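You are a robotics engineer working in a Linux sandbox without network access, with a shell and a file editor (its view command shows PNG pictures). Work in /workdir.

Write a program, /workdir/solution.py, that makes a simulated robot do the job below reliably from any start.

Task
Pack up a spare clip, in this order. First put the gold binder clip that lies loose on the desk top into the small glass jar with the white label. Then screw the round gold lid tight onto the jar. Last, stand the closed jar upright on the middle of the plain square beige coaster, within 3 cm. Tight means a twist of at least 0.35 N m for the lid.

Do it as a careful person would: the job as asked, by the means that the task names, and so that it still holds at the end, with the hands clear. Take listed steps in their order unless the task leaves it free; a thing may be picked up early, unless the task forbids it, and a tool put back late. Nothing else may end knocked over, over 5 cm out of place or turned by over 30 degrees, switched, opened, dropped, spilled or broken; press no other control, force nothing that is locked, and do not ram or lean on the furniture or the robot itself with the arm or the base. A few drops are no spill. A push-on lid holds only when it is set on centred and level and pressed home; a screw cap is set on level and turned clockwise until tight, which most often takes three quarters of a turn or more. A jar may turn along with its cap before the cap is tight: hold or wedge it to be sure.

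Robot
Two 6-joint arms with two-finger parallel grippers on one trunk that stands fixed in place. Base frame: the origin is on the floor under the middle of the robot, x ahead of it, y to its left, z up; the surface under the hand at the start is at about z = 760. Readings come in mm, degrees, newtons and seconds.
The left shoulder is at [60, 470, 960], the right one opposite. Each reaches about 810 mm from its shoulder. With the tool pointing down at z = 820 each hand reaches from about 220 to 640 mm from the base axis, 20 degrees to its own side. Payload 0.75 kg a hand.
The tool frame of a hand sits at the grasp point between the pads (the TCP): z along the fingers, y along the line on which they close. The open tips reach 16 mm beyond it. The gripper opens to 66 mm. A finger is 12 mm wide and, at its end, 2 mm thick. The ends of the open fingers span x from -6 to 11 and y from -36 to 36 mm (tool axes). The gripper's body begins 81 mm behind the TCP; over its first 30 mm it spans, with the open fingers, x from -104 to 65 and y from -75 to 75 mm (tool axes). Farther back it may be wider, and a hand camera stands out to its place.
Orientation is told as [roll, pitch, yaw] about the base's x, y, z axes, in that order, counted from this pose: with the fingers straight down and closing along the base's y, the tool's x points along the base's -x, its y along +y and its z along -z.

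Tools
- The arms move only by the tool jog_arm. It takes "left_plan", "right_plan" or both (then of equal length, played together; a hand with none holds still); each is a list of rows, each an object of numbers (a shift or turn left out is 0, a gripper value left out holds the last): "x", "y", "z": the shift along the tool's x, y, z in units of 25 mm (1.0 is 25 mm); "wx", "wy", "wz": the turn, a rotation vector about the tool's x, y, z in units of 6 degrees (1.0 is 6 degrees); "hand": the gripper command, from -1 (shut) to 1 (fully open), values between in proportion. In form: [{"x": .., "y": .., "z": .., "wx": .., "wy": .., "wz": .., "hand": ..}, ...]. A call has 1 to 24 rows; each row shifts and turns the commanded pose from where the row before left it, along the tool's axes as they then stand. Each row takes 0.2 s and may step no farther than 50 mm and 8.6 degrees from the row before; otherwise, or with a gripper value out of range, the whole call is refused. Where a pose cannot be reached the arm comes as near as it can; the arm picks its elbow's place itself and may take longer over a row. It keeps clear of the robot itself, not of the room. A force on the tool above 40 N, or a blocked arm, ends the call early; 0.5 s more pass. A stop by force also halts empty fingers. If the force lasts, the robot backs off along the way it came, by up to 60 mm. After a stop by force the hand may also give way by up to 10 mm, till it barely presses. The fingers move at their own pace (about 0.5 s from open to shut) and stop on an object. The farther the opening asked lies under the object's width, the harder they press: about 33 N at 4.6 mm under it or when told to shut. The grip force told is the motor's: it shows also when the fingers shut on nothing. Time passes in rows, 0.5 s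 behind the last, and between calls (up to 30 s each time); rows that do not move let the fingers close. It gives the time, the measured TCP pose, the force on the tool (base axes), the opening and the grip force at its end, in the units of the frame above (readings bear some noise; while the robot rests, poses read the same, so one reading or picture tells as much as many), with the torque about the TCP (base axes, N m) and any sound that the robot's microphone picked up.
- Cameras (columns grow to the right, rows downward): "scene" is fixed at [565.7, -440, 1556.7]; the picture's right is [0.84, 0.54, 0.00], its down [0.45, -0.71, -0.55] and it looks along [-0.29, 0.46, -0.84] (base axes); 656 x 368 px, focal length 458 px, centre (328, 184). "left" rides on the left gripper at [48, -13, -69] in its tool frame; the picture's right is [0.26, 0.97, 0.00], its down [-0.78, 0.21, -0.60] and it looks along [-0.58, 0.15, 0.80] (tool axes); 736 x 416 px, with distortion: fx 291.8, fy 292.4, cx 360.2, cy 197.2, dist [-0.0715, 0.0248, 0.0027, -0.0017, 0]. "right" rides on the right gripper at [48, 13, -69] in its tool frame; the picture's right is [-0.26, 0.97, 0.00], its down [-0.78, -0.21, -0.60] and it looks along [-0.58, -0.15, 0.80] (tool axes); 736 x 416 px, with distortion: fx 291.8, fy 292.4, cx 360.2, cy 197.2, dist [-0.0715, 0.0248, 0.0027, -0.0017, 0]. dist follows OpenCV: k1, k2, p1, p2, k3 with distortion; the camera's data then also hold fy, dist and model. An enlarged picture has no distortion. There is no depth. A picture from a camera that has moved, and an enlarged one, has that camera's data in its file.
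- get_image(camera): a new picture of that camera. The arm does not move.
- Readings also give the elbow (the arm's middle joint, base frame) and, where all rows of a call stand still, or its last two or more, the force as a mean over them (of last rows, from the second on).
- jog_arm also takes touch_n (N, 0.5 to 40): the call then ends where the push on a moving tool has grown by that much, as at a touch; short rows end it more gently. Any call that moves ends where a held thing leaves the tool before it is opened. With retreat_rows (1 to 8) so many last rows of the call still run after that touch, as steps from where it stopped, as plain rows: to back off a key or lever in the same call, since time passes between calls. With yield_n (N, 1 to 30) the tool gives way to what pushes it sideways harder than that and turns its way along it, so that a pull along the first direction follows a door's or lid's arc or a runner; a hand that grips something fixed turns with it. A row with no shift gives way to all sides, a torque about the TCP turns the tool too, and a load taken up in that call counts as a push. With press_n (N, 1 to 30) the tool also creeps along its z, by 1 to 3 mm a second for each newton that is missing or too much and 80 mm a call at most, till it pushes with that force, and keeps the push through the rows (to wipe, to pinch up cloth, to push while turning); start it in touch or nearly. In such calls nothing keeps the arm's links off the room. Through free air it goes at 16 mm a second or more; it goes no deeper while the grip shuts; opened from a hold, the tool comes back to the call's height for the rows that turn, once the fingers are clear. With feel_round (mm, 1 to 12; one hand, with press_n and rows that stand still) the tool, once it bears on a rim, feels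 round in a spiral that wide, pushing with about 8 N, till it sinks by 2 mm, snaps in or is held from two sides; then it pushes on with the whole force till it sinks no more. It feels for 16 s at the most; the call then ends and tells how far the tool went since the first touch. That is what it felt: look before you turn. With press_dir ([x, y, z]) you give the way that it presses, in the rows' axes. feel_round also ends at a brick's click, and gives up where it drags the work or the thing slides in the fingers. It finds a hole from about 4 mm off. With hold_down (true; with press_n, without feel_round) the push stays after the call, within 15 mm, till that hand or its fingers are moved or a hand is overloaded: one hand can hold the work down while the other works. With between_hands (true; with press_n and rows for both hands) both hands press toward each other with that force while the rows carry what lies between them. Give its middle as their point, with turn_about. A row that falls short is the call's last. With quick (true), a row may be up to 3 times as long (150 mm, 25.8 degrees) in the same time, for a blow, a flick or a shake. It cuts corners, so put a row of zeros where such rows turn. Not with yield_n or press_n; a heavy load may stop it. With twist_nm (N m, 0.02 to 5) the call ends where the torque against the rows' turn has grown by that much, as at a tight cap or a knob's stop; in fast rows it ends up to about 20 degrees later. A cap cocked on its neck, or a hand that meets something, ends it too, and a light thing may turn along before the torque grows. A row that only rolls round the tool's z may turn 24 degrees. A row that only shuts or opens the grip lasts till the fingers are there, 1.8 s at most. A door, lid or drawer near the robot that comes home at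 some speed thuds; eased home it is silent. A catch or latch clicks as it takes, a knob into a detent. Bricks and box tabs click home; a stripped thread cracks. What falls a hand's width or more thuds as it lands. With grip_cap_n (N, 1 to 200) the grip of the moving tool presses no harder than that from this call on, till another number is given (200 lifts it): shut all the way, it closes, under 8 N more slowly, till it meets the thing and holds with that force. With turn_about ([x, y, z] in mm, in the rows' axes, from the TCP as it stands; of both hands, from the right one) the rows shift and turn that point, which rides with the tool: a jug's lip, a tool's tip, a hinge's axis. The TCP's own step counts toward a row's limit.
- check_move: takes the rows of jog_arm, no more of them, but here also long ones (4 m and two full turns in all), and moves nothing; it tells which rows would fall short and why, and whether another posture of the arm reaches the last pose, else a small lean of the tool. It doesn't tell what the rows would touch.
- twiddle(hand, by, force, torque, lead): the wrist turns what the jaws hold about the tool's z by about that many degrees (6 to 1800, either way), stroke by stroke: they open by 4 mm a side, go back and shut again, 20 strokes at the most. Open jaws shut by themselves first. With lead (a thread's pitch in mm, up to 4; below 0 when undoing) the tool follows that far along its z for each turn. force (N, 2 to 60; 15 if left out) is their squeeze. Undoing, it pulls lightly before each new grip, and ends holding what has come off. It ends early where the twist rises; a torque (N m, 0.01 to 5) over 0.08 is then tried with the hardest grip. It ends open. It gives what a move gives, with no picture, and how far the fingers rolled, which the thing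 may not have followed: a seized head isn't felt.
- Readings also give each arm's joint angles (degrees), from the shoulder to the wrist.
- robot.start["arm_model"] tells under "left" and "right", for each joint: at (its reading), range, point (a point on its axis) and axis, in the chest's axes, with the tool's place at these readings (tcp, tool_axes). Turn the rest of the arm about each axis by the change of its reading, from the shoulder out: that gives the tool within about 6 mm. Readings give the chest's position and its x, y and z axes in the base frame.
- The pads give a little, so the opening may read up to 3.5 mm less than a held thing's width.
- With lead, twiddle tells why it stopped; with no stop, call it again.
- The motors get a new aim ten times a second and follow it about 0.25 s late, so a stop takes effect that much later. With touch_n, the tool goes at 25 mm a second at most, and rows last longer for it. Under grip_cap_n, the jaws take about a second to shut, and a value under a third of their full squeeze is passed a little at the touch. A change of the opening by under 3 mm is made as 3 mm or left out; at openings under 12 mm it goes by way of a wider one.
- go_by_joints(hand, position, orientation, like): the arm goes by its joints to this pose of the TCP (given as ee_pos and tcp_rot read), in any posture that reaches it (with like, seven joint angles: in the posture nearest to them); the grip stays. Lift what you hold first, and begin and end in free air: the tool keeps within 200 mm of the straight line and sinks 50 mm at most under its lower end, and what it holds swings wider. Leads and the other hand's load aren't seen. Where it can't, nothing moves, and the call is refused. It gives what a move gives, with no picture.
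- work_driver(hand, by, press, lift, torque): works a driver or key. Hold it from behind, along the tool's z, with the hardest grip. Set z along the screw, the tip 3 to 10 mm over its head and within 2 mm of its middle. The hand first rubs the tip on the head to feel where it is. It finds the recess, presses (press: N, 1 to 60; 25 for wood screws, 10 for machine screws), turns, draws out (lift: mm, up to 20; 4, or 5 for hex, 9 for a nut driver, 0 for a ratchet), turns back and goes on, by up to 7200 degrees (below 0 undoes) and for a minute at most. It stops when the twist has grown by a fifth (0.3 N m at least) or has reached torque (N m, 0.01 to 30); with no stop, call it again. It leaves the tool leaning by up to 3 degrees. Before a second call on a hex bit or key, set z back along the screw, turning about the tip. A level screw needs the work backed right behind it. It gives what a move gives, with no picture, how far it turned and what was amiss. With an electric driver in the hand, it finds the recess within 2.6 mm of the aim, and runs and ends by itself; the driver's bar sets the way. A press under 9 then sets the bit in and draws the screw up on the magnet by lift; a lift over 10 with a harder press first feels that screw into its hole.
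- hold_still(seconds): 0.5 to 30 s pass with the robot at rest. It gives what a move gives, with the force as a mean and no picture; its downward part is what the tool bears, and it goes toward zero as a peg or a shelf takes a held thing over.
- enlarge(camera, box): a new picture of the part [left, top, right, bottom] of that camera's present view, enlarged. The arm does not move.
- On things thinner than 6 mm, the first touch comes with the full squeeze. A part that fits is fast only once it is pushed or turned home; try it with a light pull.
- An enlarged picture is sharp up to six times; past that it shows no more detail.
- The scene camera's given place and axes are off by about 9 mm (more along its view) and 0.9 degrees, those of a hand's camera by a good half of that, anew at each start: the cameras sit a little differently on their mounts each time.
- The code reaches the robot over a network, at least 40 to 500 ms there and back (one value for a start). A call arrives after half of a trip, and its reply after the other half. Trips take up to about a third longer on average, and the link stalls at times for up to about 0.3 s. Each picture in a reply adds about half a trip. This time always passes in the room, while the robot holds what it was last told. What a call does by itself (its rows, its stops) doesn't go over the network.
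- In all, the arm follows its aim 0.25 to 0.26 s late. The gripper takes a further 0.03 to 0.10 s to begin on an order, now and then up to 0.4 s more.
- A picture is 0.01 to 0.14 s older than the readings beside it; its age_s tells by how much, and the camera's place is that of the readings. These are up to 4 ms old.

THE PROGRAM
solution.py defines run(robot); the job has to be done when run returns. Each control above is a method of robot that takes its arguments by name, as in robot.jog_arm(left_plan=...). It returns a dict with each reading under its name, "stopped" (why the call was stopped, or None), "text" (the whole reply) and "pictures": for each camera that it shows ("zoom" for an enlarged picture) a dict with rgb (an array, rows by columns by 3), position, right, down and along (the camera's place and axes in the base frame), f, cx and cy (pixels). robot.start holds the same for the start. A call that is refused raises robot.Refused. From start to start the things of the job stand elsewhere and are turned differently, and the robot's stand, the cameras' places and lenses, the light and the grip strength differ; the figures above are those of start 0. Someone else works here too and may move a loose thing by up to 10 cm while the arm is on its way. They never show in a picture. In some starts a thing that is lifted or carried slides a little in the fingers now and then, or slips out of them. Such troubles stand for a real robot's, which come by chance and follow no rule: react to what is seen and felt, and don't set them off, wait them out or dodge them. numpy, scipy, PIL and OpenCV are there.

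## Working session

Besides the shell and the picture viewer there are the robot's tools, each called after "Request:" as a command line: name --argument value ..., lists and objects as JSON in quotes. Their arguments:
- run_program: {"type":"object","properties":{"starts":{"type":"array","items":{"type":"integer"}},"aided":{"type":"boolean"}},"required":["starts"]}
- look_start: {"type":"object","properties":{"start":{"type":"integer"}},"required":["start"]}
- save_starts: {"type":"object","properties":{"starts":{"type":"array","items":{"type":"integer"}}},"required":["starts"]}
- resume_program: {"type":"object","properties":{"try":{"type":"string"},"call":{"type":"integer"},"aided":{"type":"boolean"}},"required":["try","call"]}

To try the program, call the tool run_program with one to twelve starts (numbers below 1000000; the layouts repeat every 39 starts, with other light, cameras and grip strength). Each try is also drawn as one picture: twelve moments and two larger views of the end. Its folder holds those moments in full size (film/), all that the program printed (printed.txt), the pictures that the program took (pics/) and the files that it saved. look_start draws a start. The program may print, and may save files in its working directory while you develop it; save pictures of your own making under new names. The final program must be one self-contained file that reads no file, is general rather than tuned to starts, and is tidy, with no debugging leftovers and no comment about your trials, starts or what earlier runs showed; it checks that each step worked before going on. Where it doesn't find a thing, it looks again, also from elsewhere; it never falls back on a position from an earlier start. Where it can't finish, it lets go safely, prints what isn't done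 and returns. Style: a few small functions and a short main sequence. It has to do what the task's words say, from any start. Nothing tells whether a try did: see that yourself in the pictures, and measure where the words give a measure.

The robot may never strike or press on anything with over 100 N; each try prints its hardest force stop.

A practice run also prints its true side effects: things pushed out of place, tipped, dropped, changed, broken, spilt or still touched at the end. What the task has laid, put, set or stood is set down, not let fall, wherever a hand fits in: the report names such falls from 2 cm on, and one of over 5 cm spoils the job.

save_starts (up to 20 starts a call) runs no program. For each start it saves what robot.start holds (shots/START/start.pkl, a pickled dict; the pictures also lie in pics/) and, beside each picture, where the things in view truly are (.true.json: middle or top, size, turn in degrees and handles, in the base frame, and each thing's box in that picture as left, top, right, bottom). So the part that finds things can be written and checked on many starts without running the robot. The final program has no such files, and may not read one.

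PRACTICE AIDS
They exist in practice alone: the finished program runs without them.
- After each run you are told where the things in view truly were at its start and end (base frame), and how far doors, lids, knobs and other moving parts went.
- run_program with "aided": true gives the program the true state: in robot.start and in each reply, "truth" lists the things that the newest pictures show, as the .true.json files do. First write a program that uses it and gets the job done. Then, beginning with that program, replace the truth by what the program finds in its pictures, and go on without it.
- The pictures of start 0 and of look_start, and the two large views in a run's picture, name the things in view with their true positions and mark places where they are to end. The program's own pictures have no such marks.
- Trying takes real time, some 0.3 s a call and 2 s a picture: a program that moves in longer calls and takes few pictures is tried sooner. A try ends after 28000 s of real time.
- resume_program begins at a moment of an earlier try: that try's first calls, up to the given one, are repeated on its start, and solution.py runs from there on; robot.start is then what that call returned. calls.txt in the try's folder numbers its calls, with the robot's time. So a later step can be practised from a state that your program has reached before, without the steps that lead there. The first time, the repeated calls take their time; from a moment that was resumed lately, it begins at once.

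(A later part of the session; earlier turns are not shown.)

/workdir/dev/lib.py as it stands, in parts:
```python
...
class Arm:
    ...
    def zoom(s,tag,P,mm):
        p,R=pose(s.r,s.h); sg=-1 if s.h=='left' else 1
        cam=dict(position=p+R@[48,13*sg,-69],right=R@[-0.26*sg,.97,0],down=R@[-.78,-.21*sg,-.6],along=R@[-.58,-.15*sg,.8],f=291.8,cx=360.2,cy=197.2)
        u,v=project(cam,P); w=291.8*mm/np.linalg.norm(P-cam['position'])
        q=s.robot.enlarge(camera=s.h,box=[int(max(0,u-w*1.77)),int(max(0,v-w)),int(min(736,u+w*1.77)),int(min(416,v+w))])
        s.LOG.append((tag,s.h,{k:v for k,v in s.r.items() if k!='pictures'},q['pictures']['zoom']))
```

Request:
run_program --starts '[3006,3046,3088,3129,3169,3213,3258,3302,3342,3387,3427,3467]'

```text
start 3006: the program ran to its end; ended at 434 s after 254 calls; force stops 0; side effects: none; picture: runs/035_start3006/film.png
truly, at the start (base frame, mm): binder clip middle [324.0, 72.0, 768.0], turned 153.0 degrees; bead jar top [482.0, 35.0, 764.0], turned 165.0 degrees; clip jar middle [482.0, 35.0, 804.0], turned 165.0 degrees; chipboard blank middle [343.0, -120.0, 762.0], turned -22.0 degrees; lid middle [470.0, 140.0, 767.0], turned -90.0 degrees; washi tape roll middle [550.0, -220.0, 767.0], turned -90.0 degrees; chipboard divider middle [615.0, -104.0, 761.0], turned -92.0 degrees; rubber stamp middle [540.0, 260.0, 792.0], turned -90.0 degrees; chipboard divider middle [615.0, 6.0, 761.0], turned -90.0 degrees
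truly, at the end (base frame, mm): binder clip middle [338.0, -122.0, 783.0], turned 83.0 degrees; bead jar top [343.0, -120.0, 768.0], turned 166.0 degrees; clip jar middle [343.0, -120.0, 808.0], turned 166.0 degrees; chipboard blank middle [343.0, -120.0, 762.0], turned -23.0 degrees; lid middle [343.0, -120.0, 848.0], turned -27.0 degrees; ink pad lid middle [540.0, 360.0, 776.0], turned -90.0 degrees; ink pad middle [540.0, 360.0, 768.0], turned -90.0 degrees; rubber stamp middle [540.0, 260.0, 792.0], turned -90.0 degrees; ink pad lid middle [540.0, 470.0, 776.0], turned -90.0 degrees; washi tape roll middle [550.0, -220.0, 767.0], turned -90.0 degrees; paint brush middle [280.0, 700.0, 764.0], turned -90.0 degrees; sponge middle [495.0, 645.0, 776.0]
truly, parts that move: hutch drawer slides from 0 (shut) to 164 (open) mm: 0 at the start, 0 to 0 on the way, 0 at the end
The lid is tightened to 0.49 N m.
The jar stands 2 mm from the coaster's middle.
Done.

start 3046: the program ran to its end; ended at 496 s after 262 calls; force stops 0; side effects: none; picture: runs/035_start3046/film.png
truly, at the start (base frame, mm): binder clip middle [349.0, -4.0, 768.0], turned -145.0 degrees; bead jar top [457.0, 84.0, 764.0], turned -4.0 degrees; clip jar middle [457.0, 84.0, 804.0], turned -4.0 degrees; chipboard blank middle [439.0, -42.0, 762.0], turned 2.0 degrees; washi tape roll middle [550.0, -170.0, 767.0], turned -90.0 degrees; chipboard divider middle [615.0, -54.0, 761.0], turned -92.0 degrees; lid middle [470.0, 190.0, 767.0], turned -90.0 degrees; chipboard divider middle [615.0, 56.0, 761.0], turned -90.0 degrees
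truly, at the end (base frame, mm): binder clip middle [441.0, -40.0, 783.0], turned 90.0 degrees; bead jar top [441.0, -40.0, 768.0], turned -6.0 degrees; clip jar middle [441.0, -40.0, 808.0], turned -6.0 degrees; chipboard blank middle [439.0, -42.0, 762.0], turned 2.0 degrees; rubber stamp middle [540.0, 310.0, 792.0], turned -90.0 degrees; ink pad lid middle [540.0, 410.0, 776.0], turned -90.0 degrees; ink pad middle [540.0, 410.0, 768.0], turned -90.0 degrees; lid middle [441.0, -40.0, 848.0], turned -30.0 degrees; ink pad lid middle [540.0, 520.0, 776.0], turned -90.0 degrees; washi tape roll middle [550.0, -170.0, 767.0], turned -90.0 degrees; ink pad middle [540.0, 520.0, 768.0], turned -90.0 degrees; ink blending tool middle [540.0, 610.0, 795.0], turned -90.0 degrees
truly, parts that move: hutch drawer slides from 0 (shut) to 164 (open) mm: 0 at the start, 0 to 0 on the way, 0 at the end
The lid is tightened to 0.50 N m.
The jar stands 2 mm from the coaster's middle.
Done.

start 3088: the program ran to its end; ended at 450 s after 272 calls; force stops 0; side effects: none; picture: runs/035_start3088/film.png
truly, at the start (base frame, mm): binder clip middle [368.0, 152.0, 768.0], turned 75.0 degrees; bead jar top [456.0, 70.0, 764.0], turned 95.0 degrees; clip jar middle [456.0, 70.0, 804.0], turned 95.0 degrees; chipboard blank middle [392.0, -85.0, 762.0], turned 71.0 degrees; washi tape roll middle [550.0, -170.0, 767.0], turned -90.0 degrees; chipboard divider middle [615.0, -54.0, 761.0], turned -92.0 degrees; lid middle [470.0, 190.0, 767.0], turned -90.0 degrees; chipboard divider middle [615.0, 56.0, 761.0], turned -90.0 degrees; rubber stamp middle [540.0, 310.0, 792.0], turned -90.0 degrees; chipboard divider middle [615.0, 166.0, 761.0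], turned -88.0 degrees
truly, at the end (base frame, mm): binder clip middle [393.0, -87.0, 783.0], turned -95.0 degrees; bead jar top [394.0, -86.0, 768.0], turned 95.0 degrees; clip jar middle [394.0, -86.0, 808.0], turned 95.0 degrees; chipboard blank middle [392.0, -85.0, 762.0], turned 71.0 degrees; lid middle [394.0, -86.0, 848.0], turned -31.0 degrees; rubber stamp middle [540.0, 310.0, 792.0], turned -90.0 degrees; ink pad lid middle [540.0, 410.0, 776.0], turned -90.0 degrees; ink pad middle [540.0, 410.0, 768.0], turned -90.0 degrees; ink pad lid middle [540.0, 520.0, 776.0], turned -90.0 degrees; washi tape roll middle [550.0, -170.0, 767.0], turned -90.0 degrees; ink pad middle [540.0, 520.0, 768.0], turned -90.0 degrees; ink blending tool middle [540.0, 610.0, 795.0], turned -90.0 degrees
truly, parts that move: stapler arm turns from 0 (shut) to 9 (open) degrees: -0 at the start, -0 to -0 on the way, -0 at the end; hutch drawer slides from 0 (shut) to 164 (open) mm: 0 at the start, 0 to 0 on the way, 0 at the end
Retreating: the left arm was stopped: stopped in row 5 (left hand): the held thing left the tool; the commanded pose is now the measured one
The lid is tightened to 0.49 N m.
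The jar stands 4 mm from the coaster's middle.
Done.

start 3129: the program ran to its end; ended at 425 s after 267 calls; force stops 0; side effects: none; picture: runs/035_start3129/film.png
truly, at the start (base frame, mm): binder clip middle [257.0, -8.0, 768.0], turned 137.0 degrees; bead jar top [429.0, -25.0, 764.0], turned 86.0 degrees; clip jar middle [429.0, -25.0, 804.0], turned 86.0 degrees; chipboard blank middle [406.0, -178.0, 762.0], turned -127.0 degrees; lid middle [470.0, 90.0, 767.0], turned -90.0 degrees; washi tape roll middle [550.0, -270.0, 767.0], turned -90.0 degrees; rubber stamp middle [540.0, 210.0, 792.0], turned -90.0 degrees; chipboard divider middle [615.0, -154.0, 761.0], turned -92.0 degrees; chipboard divider middle [615.0, -44.0, 761.0], turned -90.0 degrees
truly, at the end (base frame, mm): binder clip middle [408.0, -182.0, 783.0], turned 73.0 degrees; bead jar top [409.0, -184.0, 768.0], turned 84.0 degrees; clip jar middle [409.0, -184.0, 808.0], turned 84.0 degrees; chipboard blank middle [406.0, -178.0, 762.0], turned -127.0 degrees; lid middle [409.0, -184.0, 848.0], turned -24.0 degrees; ink pad lid middle [540.0, 310.0, 776.0], turned -90.0 degrees; ink pad middle [540.0, 310.0, 768.0], turned -90.0 degrees; ink pad lid middle [540.0, 420.0, 776.0], turned -90.0 degrees; washi tape roll middle [550.0, -270.0, 767.0], turned -90.0 degrees; ink pad middle [540.0, 420.0, 768.0], turned -90.0 degrees; rubber stamp middle [540.0, 210.0, 792.0], turned -90.0 degrees; paint brush middle [280.0, 650.0, 764.0], turned -90.0 degrees; sponge middle [495.0, 595.0, 776.0]
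truly, parts that move: hutch drawer slides from 0 (shut) to 164 (open) mm: 0 at the start, 0 to 0 on the way, 0 at the end
The lid is tightened to 0.44 N m.
The jar stands 4 mm from the coaster's middle.
Done.

start 3169: the program ran to its end; ended at 436 s after 280 calls; force stops 0; side effects: none; picture: runs/035_start3169/film.png
truly, at the start (base frame, mm): binder clip middle [365.0, 74.0, 768.0], turned -166.0 degrees; bead jar top [533.0, -41.0, 764.0], turned -158.0 degrees; clip jar middle [533.0, -41.0, 804.0], turned -158.0 degrees; chipboard blank middle [496.0, -176.0, 762.0], turned -42.0 degrees; lid middle [520.0, 190.0, 767.0], turned -90.0 degrees; washi tape roll middle [600.0, -170.0, 767.0], turned -90.0 degrees
truly, at the end (base frame, mm): binder clip middle [490.0, -176.0, 780.0], turned -165.0 degrees; bead jar top [497.0, -178.0, 768.0], turned -163.0 degrees; clip jar middle [497.0, -178.0, 808.0], turned -163.0 degrees; chipboard blank middle [496.0, -176.0, 762.0], turned -42.0 degrees; lid middle [497.0, -178.0, 848.0], turned -38.0 degrees; rubber stamp middle [590.0, 310.0, 792.0], turned -90.0 degrees; ink pad lid middle [590.0, 410.0, 776.0], turned -90.0 degrees; ink pad middle [590.0, 410.0, 768.0], turned -90.0 degrees; washi tape roll middle [600.0, -170.0, 767.0], turned -90.0 degrees; ink pad lid middle [590.0, 520.0, 776.0], turned -90.0 degrees; ink pad middle [590.0, 520.0, 768.0], turned -90.0 degrees
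truly, parts that move: hutch drawer slides from 0 (shut) to 164 (open) mm: 0 at the start, 0 to 0 on the way, 0 at the end; embosser button slides from 0 (shut) to 7 (open) mm: -0 at the start, -0 to -0 on the way, -0 at the end
The lid is tightened to 0.45 N m.
The jar stands 1 mm from the coaster's middle.
Done.

start 3213: the program ran to its end; ended at 488 s after 325 calls; force stops 0; side effects: none; picture: runs/035_start3213/film.png
truly, at the start (base frame, mm): binder clip middle [383.0, 57.0, 768.0], turned 84.0 degrees; bead jar top [482.0, -58.0, 764.0], turned -160.0 degrees; clip jar middle [482.0, -58.0, 804.0], turned -160.0 degrees; chipboard blank middle [370.0, -34.0, 762.0], turned -16.0 degrees; lid middle [470.0, 140.0, 767.0], turned -90.0 degrees; washi tape roll middle [550.0, -220.0, 767.0], turned -90.0 degrees; rubber stamp middle [540.0, 260.0, 792.0], turned -90.0 degrees; chipboard divider middle [615.0, -104.0, 761.0], turned -92.0 degrees; chipboard divider middle [615.0, 6.0, 761.0], turned -90.0 degrees; chipboard divider middle [615.0, 116.0, 761.0], turned -88.0 degrees; ink pad lid middle [540.0, 360.0, 776.0], turned -90.0 degrees; ink pad middle [540.0, 360.0, 768.0], turned -90.0 degrees
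truly, at the end (base frame, mm): binder clip middle [366.0, -28.0, 776.0], turned -144.0 degrees; bead jar top [365.0, -27.0, 768.0], turned -160.0 degrees; clip jar middle [365.0, -27.0, 808.0], turned -160.0 degrees; chipboard blank middle [370.0, -34.0, 762.0], turned -16.0 degrees; ink pad lid middle [540.0, 360.0, 776.0], turned -90.0 degrees; lid middle [365.0, -27.0, 848.0], turned -22.0 degrees; ink pad middle [540.0, 360.0, 768.0], turned -90.0 degrees; rubber stamp middle [540.0, 260.0, 792.0], turned -90.0 degrees; washi tape roll middle [550.0, -220.0, 767.0], turned -90.0 degrees; paint brush middle [280.0, 700.0, 764.0], turned -90.0 degrees; sponge middle [495.0, 645.0, 776.0]
truly, parts that move: hutch drawer slides from 0 (shut) to 164 (open) mm: 0 at the start, 0 to 0 on the way, 0 at the end
Retreating: the jar is not where it was
The lid is tightened to 0.45 N m.
The jar stands 7 mm from the coaster's middle.
Done.

start 3258: the program ran to its end; ended at 461 s after 300 calls; force stops 0; side effects: none; picture: runs/035_start3258/film.png
truly, at the start (base frame, mm): binder clip middle [321.0, -83.0, 768.0], turned -102.0 degrees; bead jar top [481.0, 36.0, 764.0], turned -125.0 degrees; clip jar middle [481.0, 36.0, 804.0], turned -125.0 degrees; chipboard blank middle [478.0, -128.0, 762.0], turned 0.0 degrees; lid middle [470.0, 140.0, 767.0], turned -90.0 degrees; rubber stamp middle [540.0, 260.0, 792.0], turned -90.0 degrees; washi tape roll middle [550.0, -220.0, 767.0], turned -90.0 degrees; ink pad lid middle [540.0, 360.0, 776.0], turned -90.0 degrees; chipboard divider middle [615.0, 116.0, 761.0], turned -88.0 degrees; ink pad middle [540.0, 360.0, 768.0], turned -90.0 degrees; chipboard divider middle [615.0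, 6.0, 761.0], turned -90.0 degrees
truly, at the end (base frame, mm): binder clip middle [482.0, -135.0, 783.0], turned 97.0 degrees; bead jar top [481.0, -135.0, 768.0], turned -127.0 degrees; clip jar middle [481.0, -135.0, 808.0], turned -127.0 degrees; chipboard blank middle [478.0, -128.0, 762.0], turned 0.0 degrees; lid middle [481.0, -135.0, 848.0], turned -25.0 degrees; ink pad lid middle [540.0, 360.0, 776.0], turned -90.0 degrees; rubber stamp middle [540.0, 260.0, 792.0], turned -90.0 degrees; ink pad middle [540.0, 360.0, 768.0], turned -90.0 degrees; washi tape roll middle [550.0, -220.0, 767.0], turned -90.0 degrees; ink pad lid middle [540.0, 470.0, 776.0], turned -90.0 degrees; ink pad middle [540.0, 470.0, 768.0], turned -90.0 degrees; ink blending tool middle [540.0, 560.0, 795.0], turned -90.0 degrees; paint brush middle [280.0, 700.0, 764.0], turned -90.0 degrees; sponge middle [495.0, 645.0, 776.0]
truly, parts that move: stapler arm turns from 0 (shut) to 9 (open) degrees: -0 at the start, -0 to -0 on the way, -0 at the end; hutch drawer slides from 0 (shut) to 164 (open) mm: 0 at the start, 0 to 0 on the way, 0 at the end
Retreating: the jar is not where it was
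The lid is tightened to 0.47 N m.
The jar stands 4 mm from the coaster's middle.
Done.

start 3302: the program ran to its end; ended at 497 s after 281 calls; force stops 0; side effects: none; picture: runs/035_start3302/film.png
truly, at the start (base frame, mm): binder clip middle [294.0, -45.0, 768.0], turned -56.0 degrees; bead jar top [415.0, -37.0, 764.0], turned -90.0 degrees; clip jar middle [415.0, -37.0, 804.0], turned -90.0 degrees; chipboard blank middle [345.0, -131.0, 762.0], turned 92.0 degrees; lid middle [470.0, 190.0, 767.0], turned -90.0 degrees; rubber stamp middle [540.0, 310.0, 792.0], turned -90.0 degrees; chipboard divider middle [615.0, 166.0, 761.0], turned -88.0 degrees; chipboard divider middle [615.0, 56.0, 761.0], turned -90.0 degrees; ink pad lid middle [540.0, 410.0, 776.0], turned -90.0 degrees; ink pad middle [540.0, 410.0, 768.0], turned -90.0 degrees; washi tape roll middle [550.0, -170.0, 767.0], turned -90.0 degrees; chipboard divider middle [615.0, -54.0, 761.0], turned -92.0 degrees
truly, at the end (base frame, mm): binder clip middle [350.0, -146.0, 783.0], turned -96.0 degrees; bead jar top [349.0, -139.0, 768.0], turned -87.0 degrees; clip jar middle [349.0, -139.0, 808.0], turned -87.0 degrees; chipboard blank middle [345.0, -131.0, 762.0], turned 92.0 degrees; lid middle [349.0, -139.0, 848.0], turned -25.0 degrees; rubber stamp middle [540.0, 310.0, 792.0], turned -90.0 degrees; ink pad lid middle [540.0, 410.0, 776.0], turned -90.0 degrees; ink pad middle [540.0, 410.0, 768.0], turned -90.0 degrees; ink pad lid middle [540.0, 520.0, 776.0], turned -90.0 degrees; ink pad middle [540.0, 520.0, 768.0], turned -90.0 degrees; washi tape roll middle [550.0, -170.0, 767.0], turned -90.0 degrees
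truly, parts that move: hutch drawer slides from 0 (shut) to 164 (open) mm: 0 at the start, 0 to 0 on the way, 0 at the end
The lid is tightened to 0.46 N m.
The jar stands 6 mm from the coaster's middle.
Done.

start 3342: the program ran to its end; ended at 422 s after 274 calls; force stops 0; side effects: none; picture: runs/035_start3342/film.png
truly, at the start (base frame, mm): binder clip middle [493.0, 25.0, 768.0], turned -83.0 degrees; bead jar top [470.0, -106.0, 764.0], turned -5.0 degrees; clip jar middle [470.0, -106.0, 804.0], turned -5.0 degrees; chipboard blank middle [358.0, -117.0, 762.0], turned 15.0 degrees; lid middle [470.0, 140.0, 767.0], turned -90.0 degrees; rubber stamp middle [540.0, 260.0, 792.0], turned -90.0 degrees; chipboard divider middle [615.0, 116.0, 761.0], turned -88.0 degrees; chipboard divider middle [615.0, 6.0, 761.0], turned -90.0 degrees; ink pad lid middle [540.0, 360.0, 776.0], turned -90.0 degrees; ink pad middle [540.0, 360.0, 768.0], turned -90.0 degrees; washi tape roll middle [550.0, -220.0, 767.0], turned -90.0 degrees; chipboard divider middle [615.0, -104.0, 761.0], turned -92.0 degrees
truly, at the end (base frame, mm): binder clip middle [358.0, -116.0, 783.0], turned 98.0 degrees; bead jar top [358.0, -116.0, 768.0], turned -11.0 degrees; clip jar middle [358.0, -116.0, 808.0], turned -11.0 degrees; chipboard blank middle [358.0, -117.0, 762.0], turned 15.0 degrees; lid middle [358.0, -116.0, 848.0], turned -31.0 degrees; ink pad lid middle [540.0, 360.0, 776.0], turned -90.0 degrees; ink pad middle [540.0, 360.0, 768.0], turned -90.0 degrees; rubber stamp middle [540.0, 260.0, 792.0], turned -90.0 degrees; ink pad lid middle [540.0, 470.0, 776.0], turned -90.0 degrees; washi tape roll middle [550.0, -220.0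, 767.0], turned -90.0 degrees; ink pad middle [540.0, 470.0, 768.0], turned -90.0 degrees; ink blending tool middle [540.0, 560.0, 795.0], turned -90.0 degrees; paint brush middle [280.0, 700.0, 764.0], turned -90.0 degrees; sponge middle [495.0, 645.0, 776.0]
truly, parts that move: hutch drawer slides from 0 (shut) to 164 (open) mm: 0 at the start, 0 to 0 on the way, 0 at the end
The lid is tightened to 0.45 N m.
The jar stands 3 mm from the coaster's middle.
Done.

start 3387: the program ran to its end; ended at 484 s after 298 calls; force stops 0; side effects: none; picture: runs/035_start3387/film.png
truly, at the start (base frame, mm): binder clip middle [465.0, -16.0, 768.0], turned 152.0 degrees; bead jar top [356.0, 98.0, 764.0], turned 62.0 degrees; clip jar middle [356.0, 98.0, 804.0], turned 62.0 degrees; chipboard blank middle [413.0, -123.0, 762.0], turned -103.0 degrees; lid middle [470.0, 140.0, 767.0], turned -90.0 degrees; rubber stamp middle [540.0, 260.0, 792.0], turned -90.0 degrees; ink pad lid middle [540.0, 360.0, 776.0], turned -90.0 degrees; ink pad middle [540.0, 360.0, 768.0], turned -90.0 degrees; chipboard divider middle [615.0, 116.0, 761.0], turned -88.0 degrees; washi tape roll middle [550.0, -220.0, 767.0], turned -90.0 degrees; day planner pad middle [665.0, 300.0, 764.0], turned -90.0 degrees; ink pad lid middle [540.0, 470.0, 776.0], turned -90.0 degrees; chipboard divider middle [615.0, -104.0, 761.0], turned -92.0 degrees; ink pad middle [540.0, 470.0, 768.0], turned -90.0 degrees; chipboard divider middle [615.0, 6.0, 761.0], turned -90.0 degrees; ink blending tool middle [540.0, 560.0, 795.0], turned -90.0 degrees
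truly, at the end (base frame, mm): binder clip middle [421.0, -135.0, 783.0], turned -9.0 degrees; bead jar top [417.0, -131.0, 768.0], turned 69.0 degrees; clip jar middle [417.0, -131.0, 808.0], turned 69.0 degrees; chipboard blank middle [413.0, -123.0, 762.0], turned -103.0 degrees; lid middle [417.0, -131.0, 848.0], turned -25.0 degrees; ink pad lid middle [540.0, 360.0, 776.0], turned -90.0 degrees; ink pad middle [540.0, 360.0, 768.0], turned -90.0 degrees; rubber stamp middle [540.0, 260.0, 792.0], turned -90.0 degrees; ink pad lid middle [540.0, 470.0, 776.0], turned -90.0 degrees; ink pad middle [540.0, 470.0, 768.0], turned -90.0 degrees; washi tape roll middle [550.0, -220.0, 767.0], turned -90.0 degrees; ink blending tool middle [540.0, 560.0, 795.0], turned -90.0 degrees; sponge middle [495.0, 645.0, 776.0]
truly, parts that move: hutch drawer slides from 0 (shut) to 164 (open) mm: 0 at the start, 0 to 0 on the way, 0 at the end
Retreating: the jar is not where it was
The lid is tightened to 0.43 N m.
The jar stands 6 mm from the coaster's middle.
Done.

start 3427: the program ran to its end; ended at 399 s after 263 calls; force stops 0; side effects: none; picture: runs/035_start3427/film.png
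truly, at the start (base frame, mm): binder clip middle [397.0, -73.0, 768.0], turned -25.0 degrees; bead jar top [494.0, -30.0, 764.0], turned 25.0 degrees; clip jar middle [494.0, -30.0, 804.0], turned 25.0 degrees; chipboard blank middle [348.0, -170.0, 762.0], turned 1.0 degrees; lid middle [470.0, 90.0, 767.0], turned -90.0 degrees; rubber stamp middle [540.0, 210.0, 792.0], turned -90.0 degrees; chipboard divider middle [615.0, 66.0, 761.0], turned -88.0 degrees; ink pad lid middle [540.0, 310.0, 776.0], turned -90.0 degrees; ink pad middle [540.0, 310.0, 768.0], turned -90.0 degrees; chipboard divider middle [615.0, -44.0, 761.0], turned -90.0 degrees; washi tape roll middle [550.0, -270.0, 767.0], turned -90.0 degrees; day planner pad middle [665.0, 250.0, 764.0], turned -90.0 degrees
truly, at the end (base frame, mm): binder clip middle [349.0, -164.0, 783.0], turned 97.0 degrees; bead jar top [347.0, -165.0, 768.0], turned 27.0 degrees; clip jar middle [347.0, -165.0, 808.0], turned 27.0 degrees; chipboard blank middle [348.0, -170.0, 762.0], turned 1.0 degrees; lid middle [347.0, -165.0, 848.0], turned -23.0 degrees; ink pad lid middle [540.0, 310.0, 776.0], turned -90.0 degrees; ink pad middle [540.0, 310.0, 768.0], turned -90.0 degrees; ink pad lid middle [540.0, 420.0, 776.0], turned -90.0 degrees; washi tape roll middle [550.0, -270.0, 767.0], turned -90.0 degrees; ink pad middle [540.0, 420.0, 768.0], turned -90.0 degrees; rubber stamp middle [540.0, 210.0, 792.0], turned -90.0 degrees; ink blending tool middle [540.0, 510.0, 795.0], turned -90.0 degrees; sponge middle [495.0, 595.0, 776.0]
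The lid is tightened to 0.50 N m.
The jar stands 5 mm from the coaster's middle.
Done.

start 3467: the program ran to its end; ended at 501 s after 303 calls; force stops 0; side effects: none; picture: runs/035_start3467/film.png
truly, at the start (base frame, mm): binder clip middle [354.0, 106.0, 768.0], turned -167.0 degrees; bead jar top [496.0, 28.0, 764.0], turned 161.0 degrees; clip jar middle [496.0, 28.0, 804.0], turned 161.0 degrees; chipboard blank middle [403.0, -120.0, 762.0], turned -67.0 degrees; washi tape roll middle [550.0, -170.0, 767.0], turned -90.0 degrees; chipboard divider middle [615.0, -54.0, 761.0], turned -92.0 degrees; lid middle [470.0, 190.0, 767.0], turned -90.0 degrees; chipboard divider middle [615.0, 56.0, 761.0], turned -90.0 degrees; chipboard divider middle [615.0, 166.0, 761.0], turned -88.0 degrees; rubber stamp middle [540.0, 310.0, 792.0], turned -90.0 degrees
truly, at the end (base frame, mm): binder clip middle [401.0, -129.0, 783.0], turned 49.0 degrees; bead jar top [401.0, -125.0, 768.0], turned 165.0 degrees; clip jar middle [401.0, -125.0, 808.0], turned 165.0 degrees; chipboard blank middle [403.0, -120.0, 762.0], turned -67.0 degrees; lid middle [401.0, -125.0, 848.0], turned -28.0 degrees; rubber stamp middle [540.0, 310.0, 792.0], turned -90.0 degrees; ink pad lid middle [540.0, 410.0, 776.0], turned -90.0 degrees; ink pad middle [540.0, 410.0, 768.0], turned -90.0 degrees; ink pad lid middle [540.0, 520.0, 776.0], turned -90.0 degrees; ink pad middle [540.0, 520.0, 768.0], turned -90.0 degrees; washi tape roll middle [550.0, -170.0, 767.0], turned -90.0 degrees
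truly, parts that move: hutch drawer slides from 0 (shut) to 164 (open) mm: 0 at the start, 0 to 0 on the way, 0 at the end
Retreating: the left arm was stopped: stopped in row 6 (left hand): the held thing left the tool; the commanded pose is now the measured one
The lid is tightened to 0.49 N m.
Retreating: the right arm was stopped: stopped in row 11 (right hand): the held thing left the tool; the commanded pose is now the measured one
The jar stands 9 mm from the coaster's middle.
Done.
```

```bash
cd /workdir; for s in 3088 3467; do python3 - <<E
import json,glob
print($s,[(int(f.split('/')[-1][:3]),[round(x) for x in json.load(open(f))['position']]) for f in sorted(glob.glob('/workdir/runs/035_start$s/pics/*zoom.json'))][12:42])
E
done
```

```text
3088 [(34, [268, 240, 1034]), (37, [303, 205, 972]), (40, [360, 268, 1029]), (44, [323, -139, 1024]), (48, [377, 136, 1054]), (50, [374, 141, 1057]), (52, [383, 131, 986]), (55, [407, 121, 962]), (62, [383, 92, 989]), (65, [403, 110, 960]), (70, [282, 230, 1028]), (74, [320, 202, 973]), (81, [268, 169, 900]), (85, [286, 168, 862]), (91, [307, 163, 856]), (98, [408, 109, 970]), (99, [408, 109, 969]), (101, [408, 110, 945]), (112, [468, 100, 974]), (117, [465, 98, 964]), (121, [382, 247, 1027]), (124, [378, 143, 1058]), (126, [387, 140, 1057]), (128, [402, 140, 984]), (130, [408, 127, 960]), (144, [398, 240, 1027]), (147, [389, 140, 1056]), (149, [386, 141, 1057]), (151, [403, 137, 982]), (153, [409, 124, 961])]
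3467 [(34, [274, 149, 1026]), (37, [311, 124, 972]), (40, [386, 211, 1023]), (44, [328, -191, 1023]), (48, [404, 104, 1040]), (50, [399, 98, 1036]), (52, [414, 82, 963]), (55, [423, 85, 935]), (62, [414, 44, 986]), (65, [423, 49, 949]), (70, [289, 156, 1020]), (73, [309, 137, 972]), (80, [316, 189, 895]), (82, [322, 180, 860]), (89, [326, 171, 850]), (97, [432, 48, 960]), (98, [432, 48, 960]), (100, [427, 49, 937]), (112, [497, 35, 966]), (117, [498, 28, 975]), (122, [390, 228, 1021]), (124, [405, 98, 1046]), (126, [402, 104, 1044]), (128, [422, 98, 975]), (131, [434, 84, 949]), (150, [393, 234, 1024]), (153, [405, 104, 1045]), (155, [389, 100, 1048]), (157, [401, 96, 974]), (159, [412, 86, 953])]
```

View /workdir/runs/035_start3467/film.png

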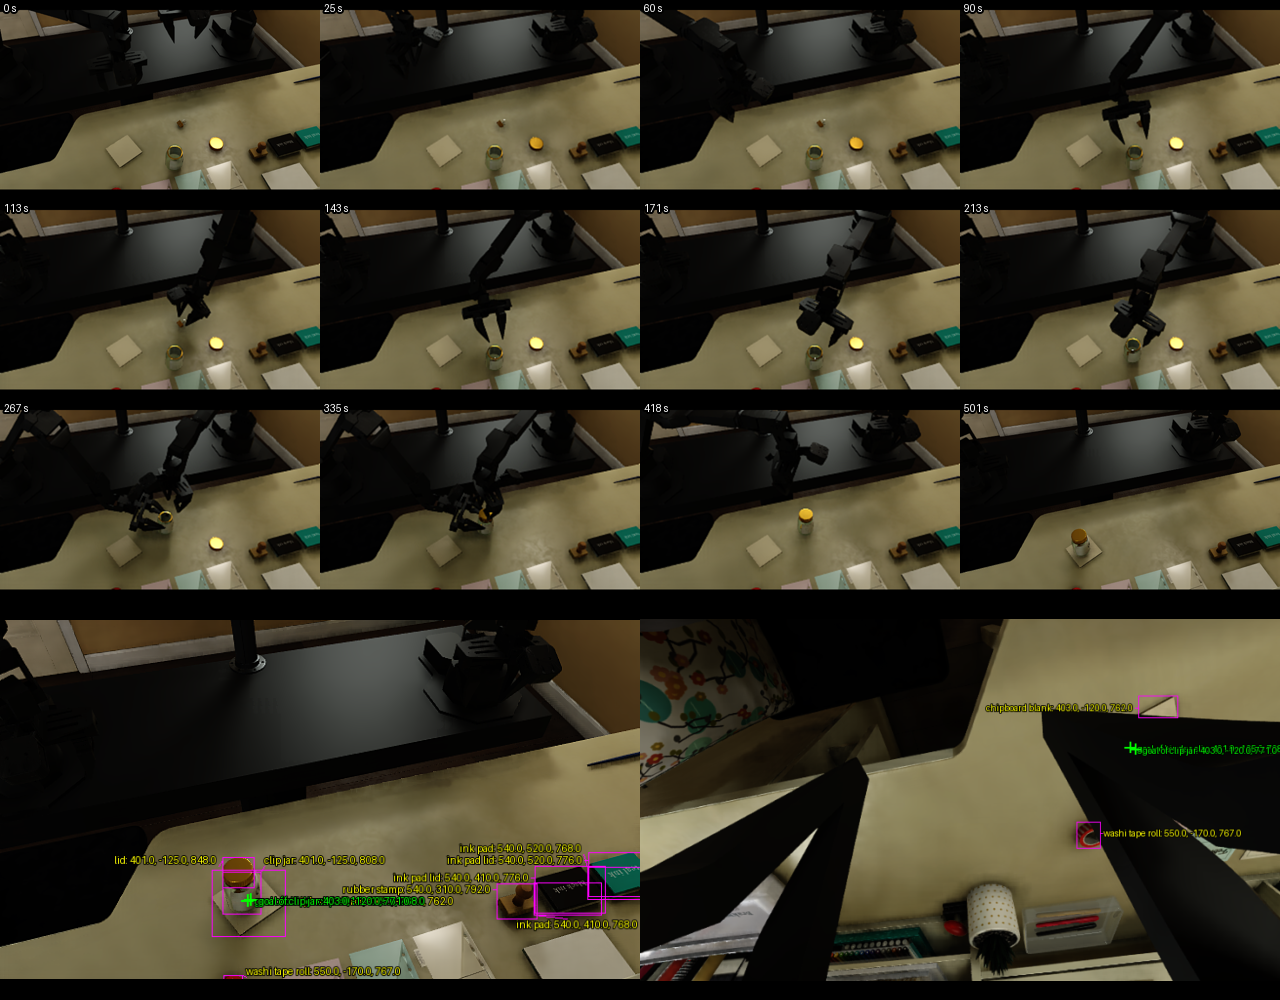

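```bash
cd /workdir && diff solution.py dev/main_035.py && python3 -c "
S=[51707,77000+22,140203,263170,388011,402335,519883,604422,733019,815550,902114,987654]; print([(s,s%39) for s in S])"
```

```text
[(51707, 32), (77022, 36), (140203, 37), (263170, 37), (388011, 0), (402335, 11), (519883, 13), (604422, 0), (733019, 14), (815550, 21), (902114, 5), (987654, 18)]
```

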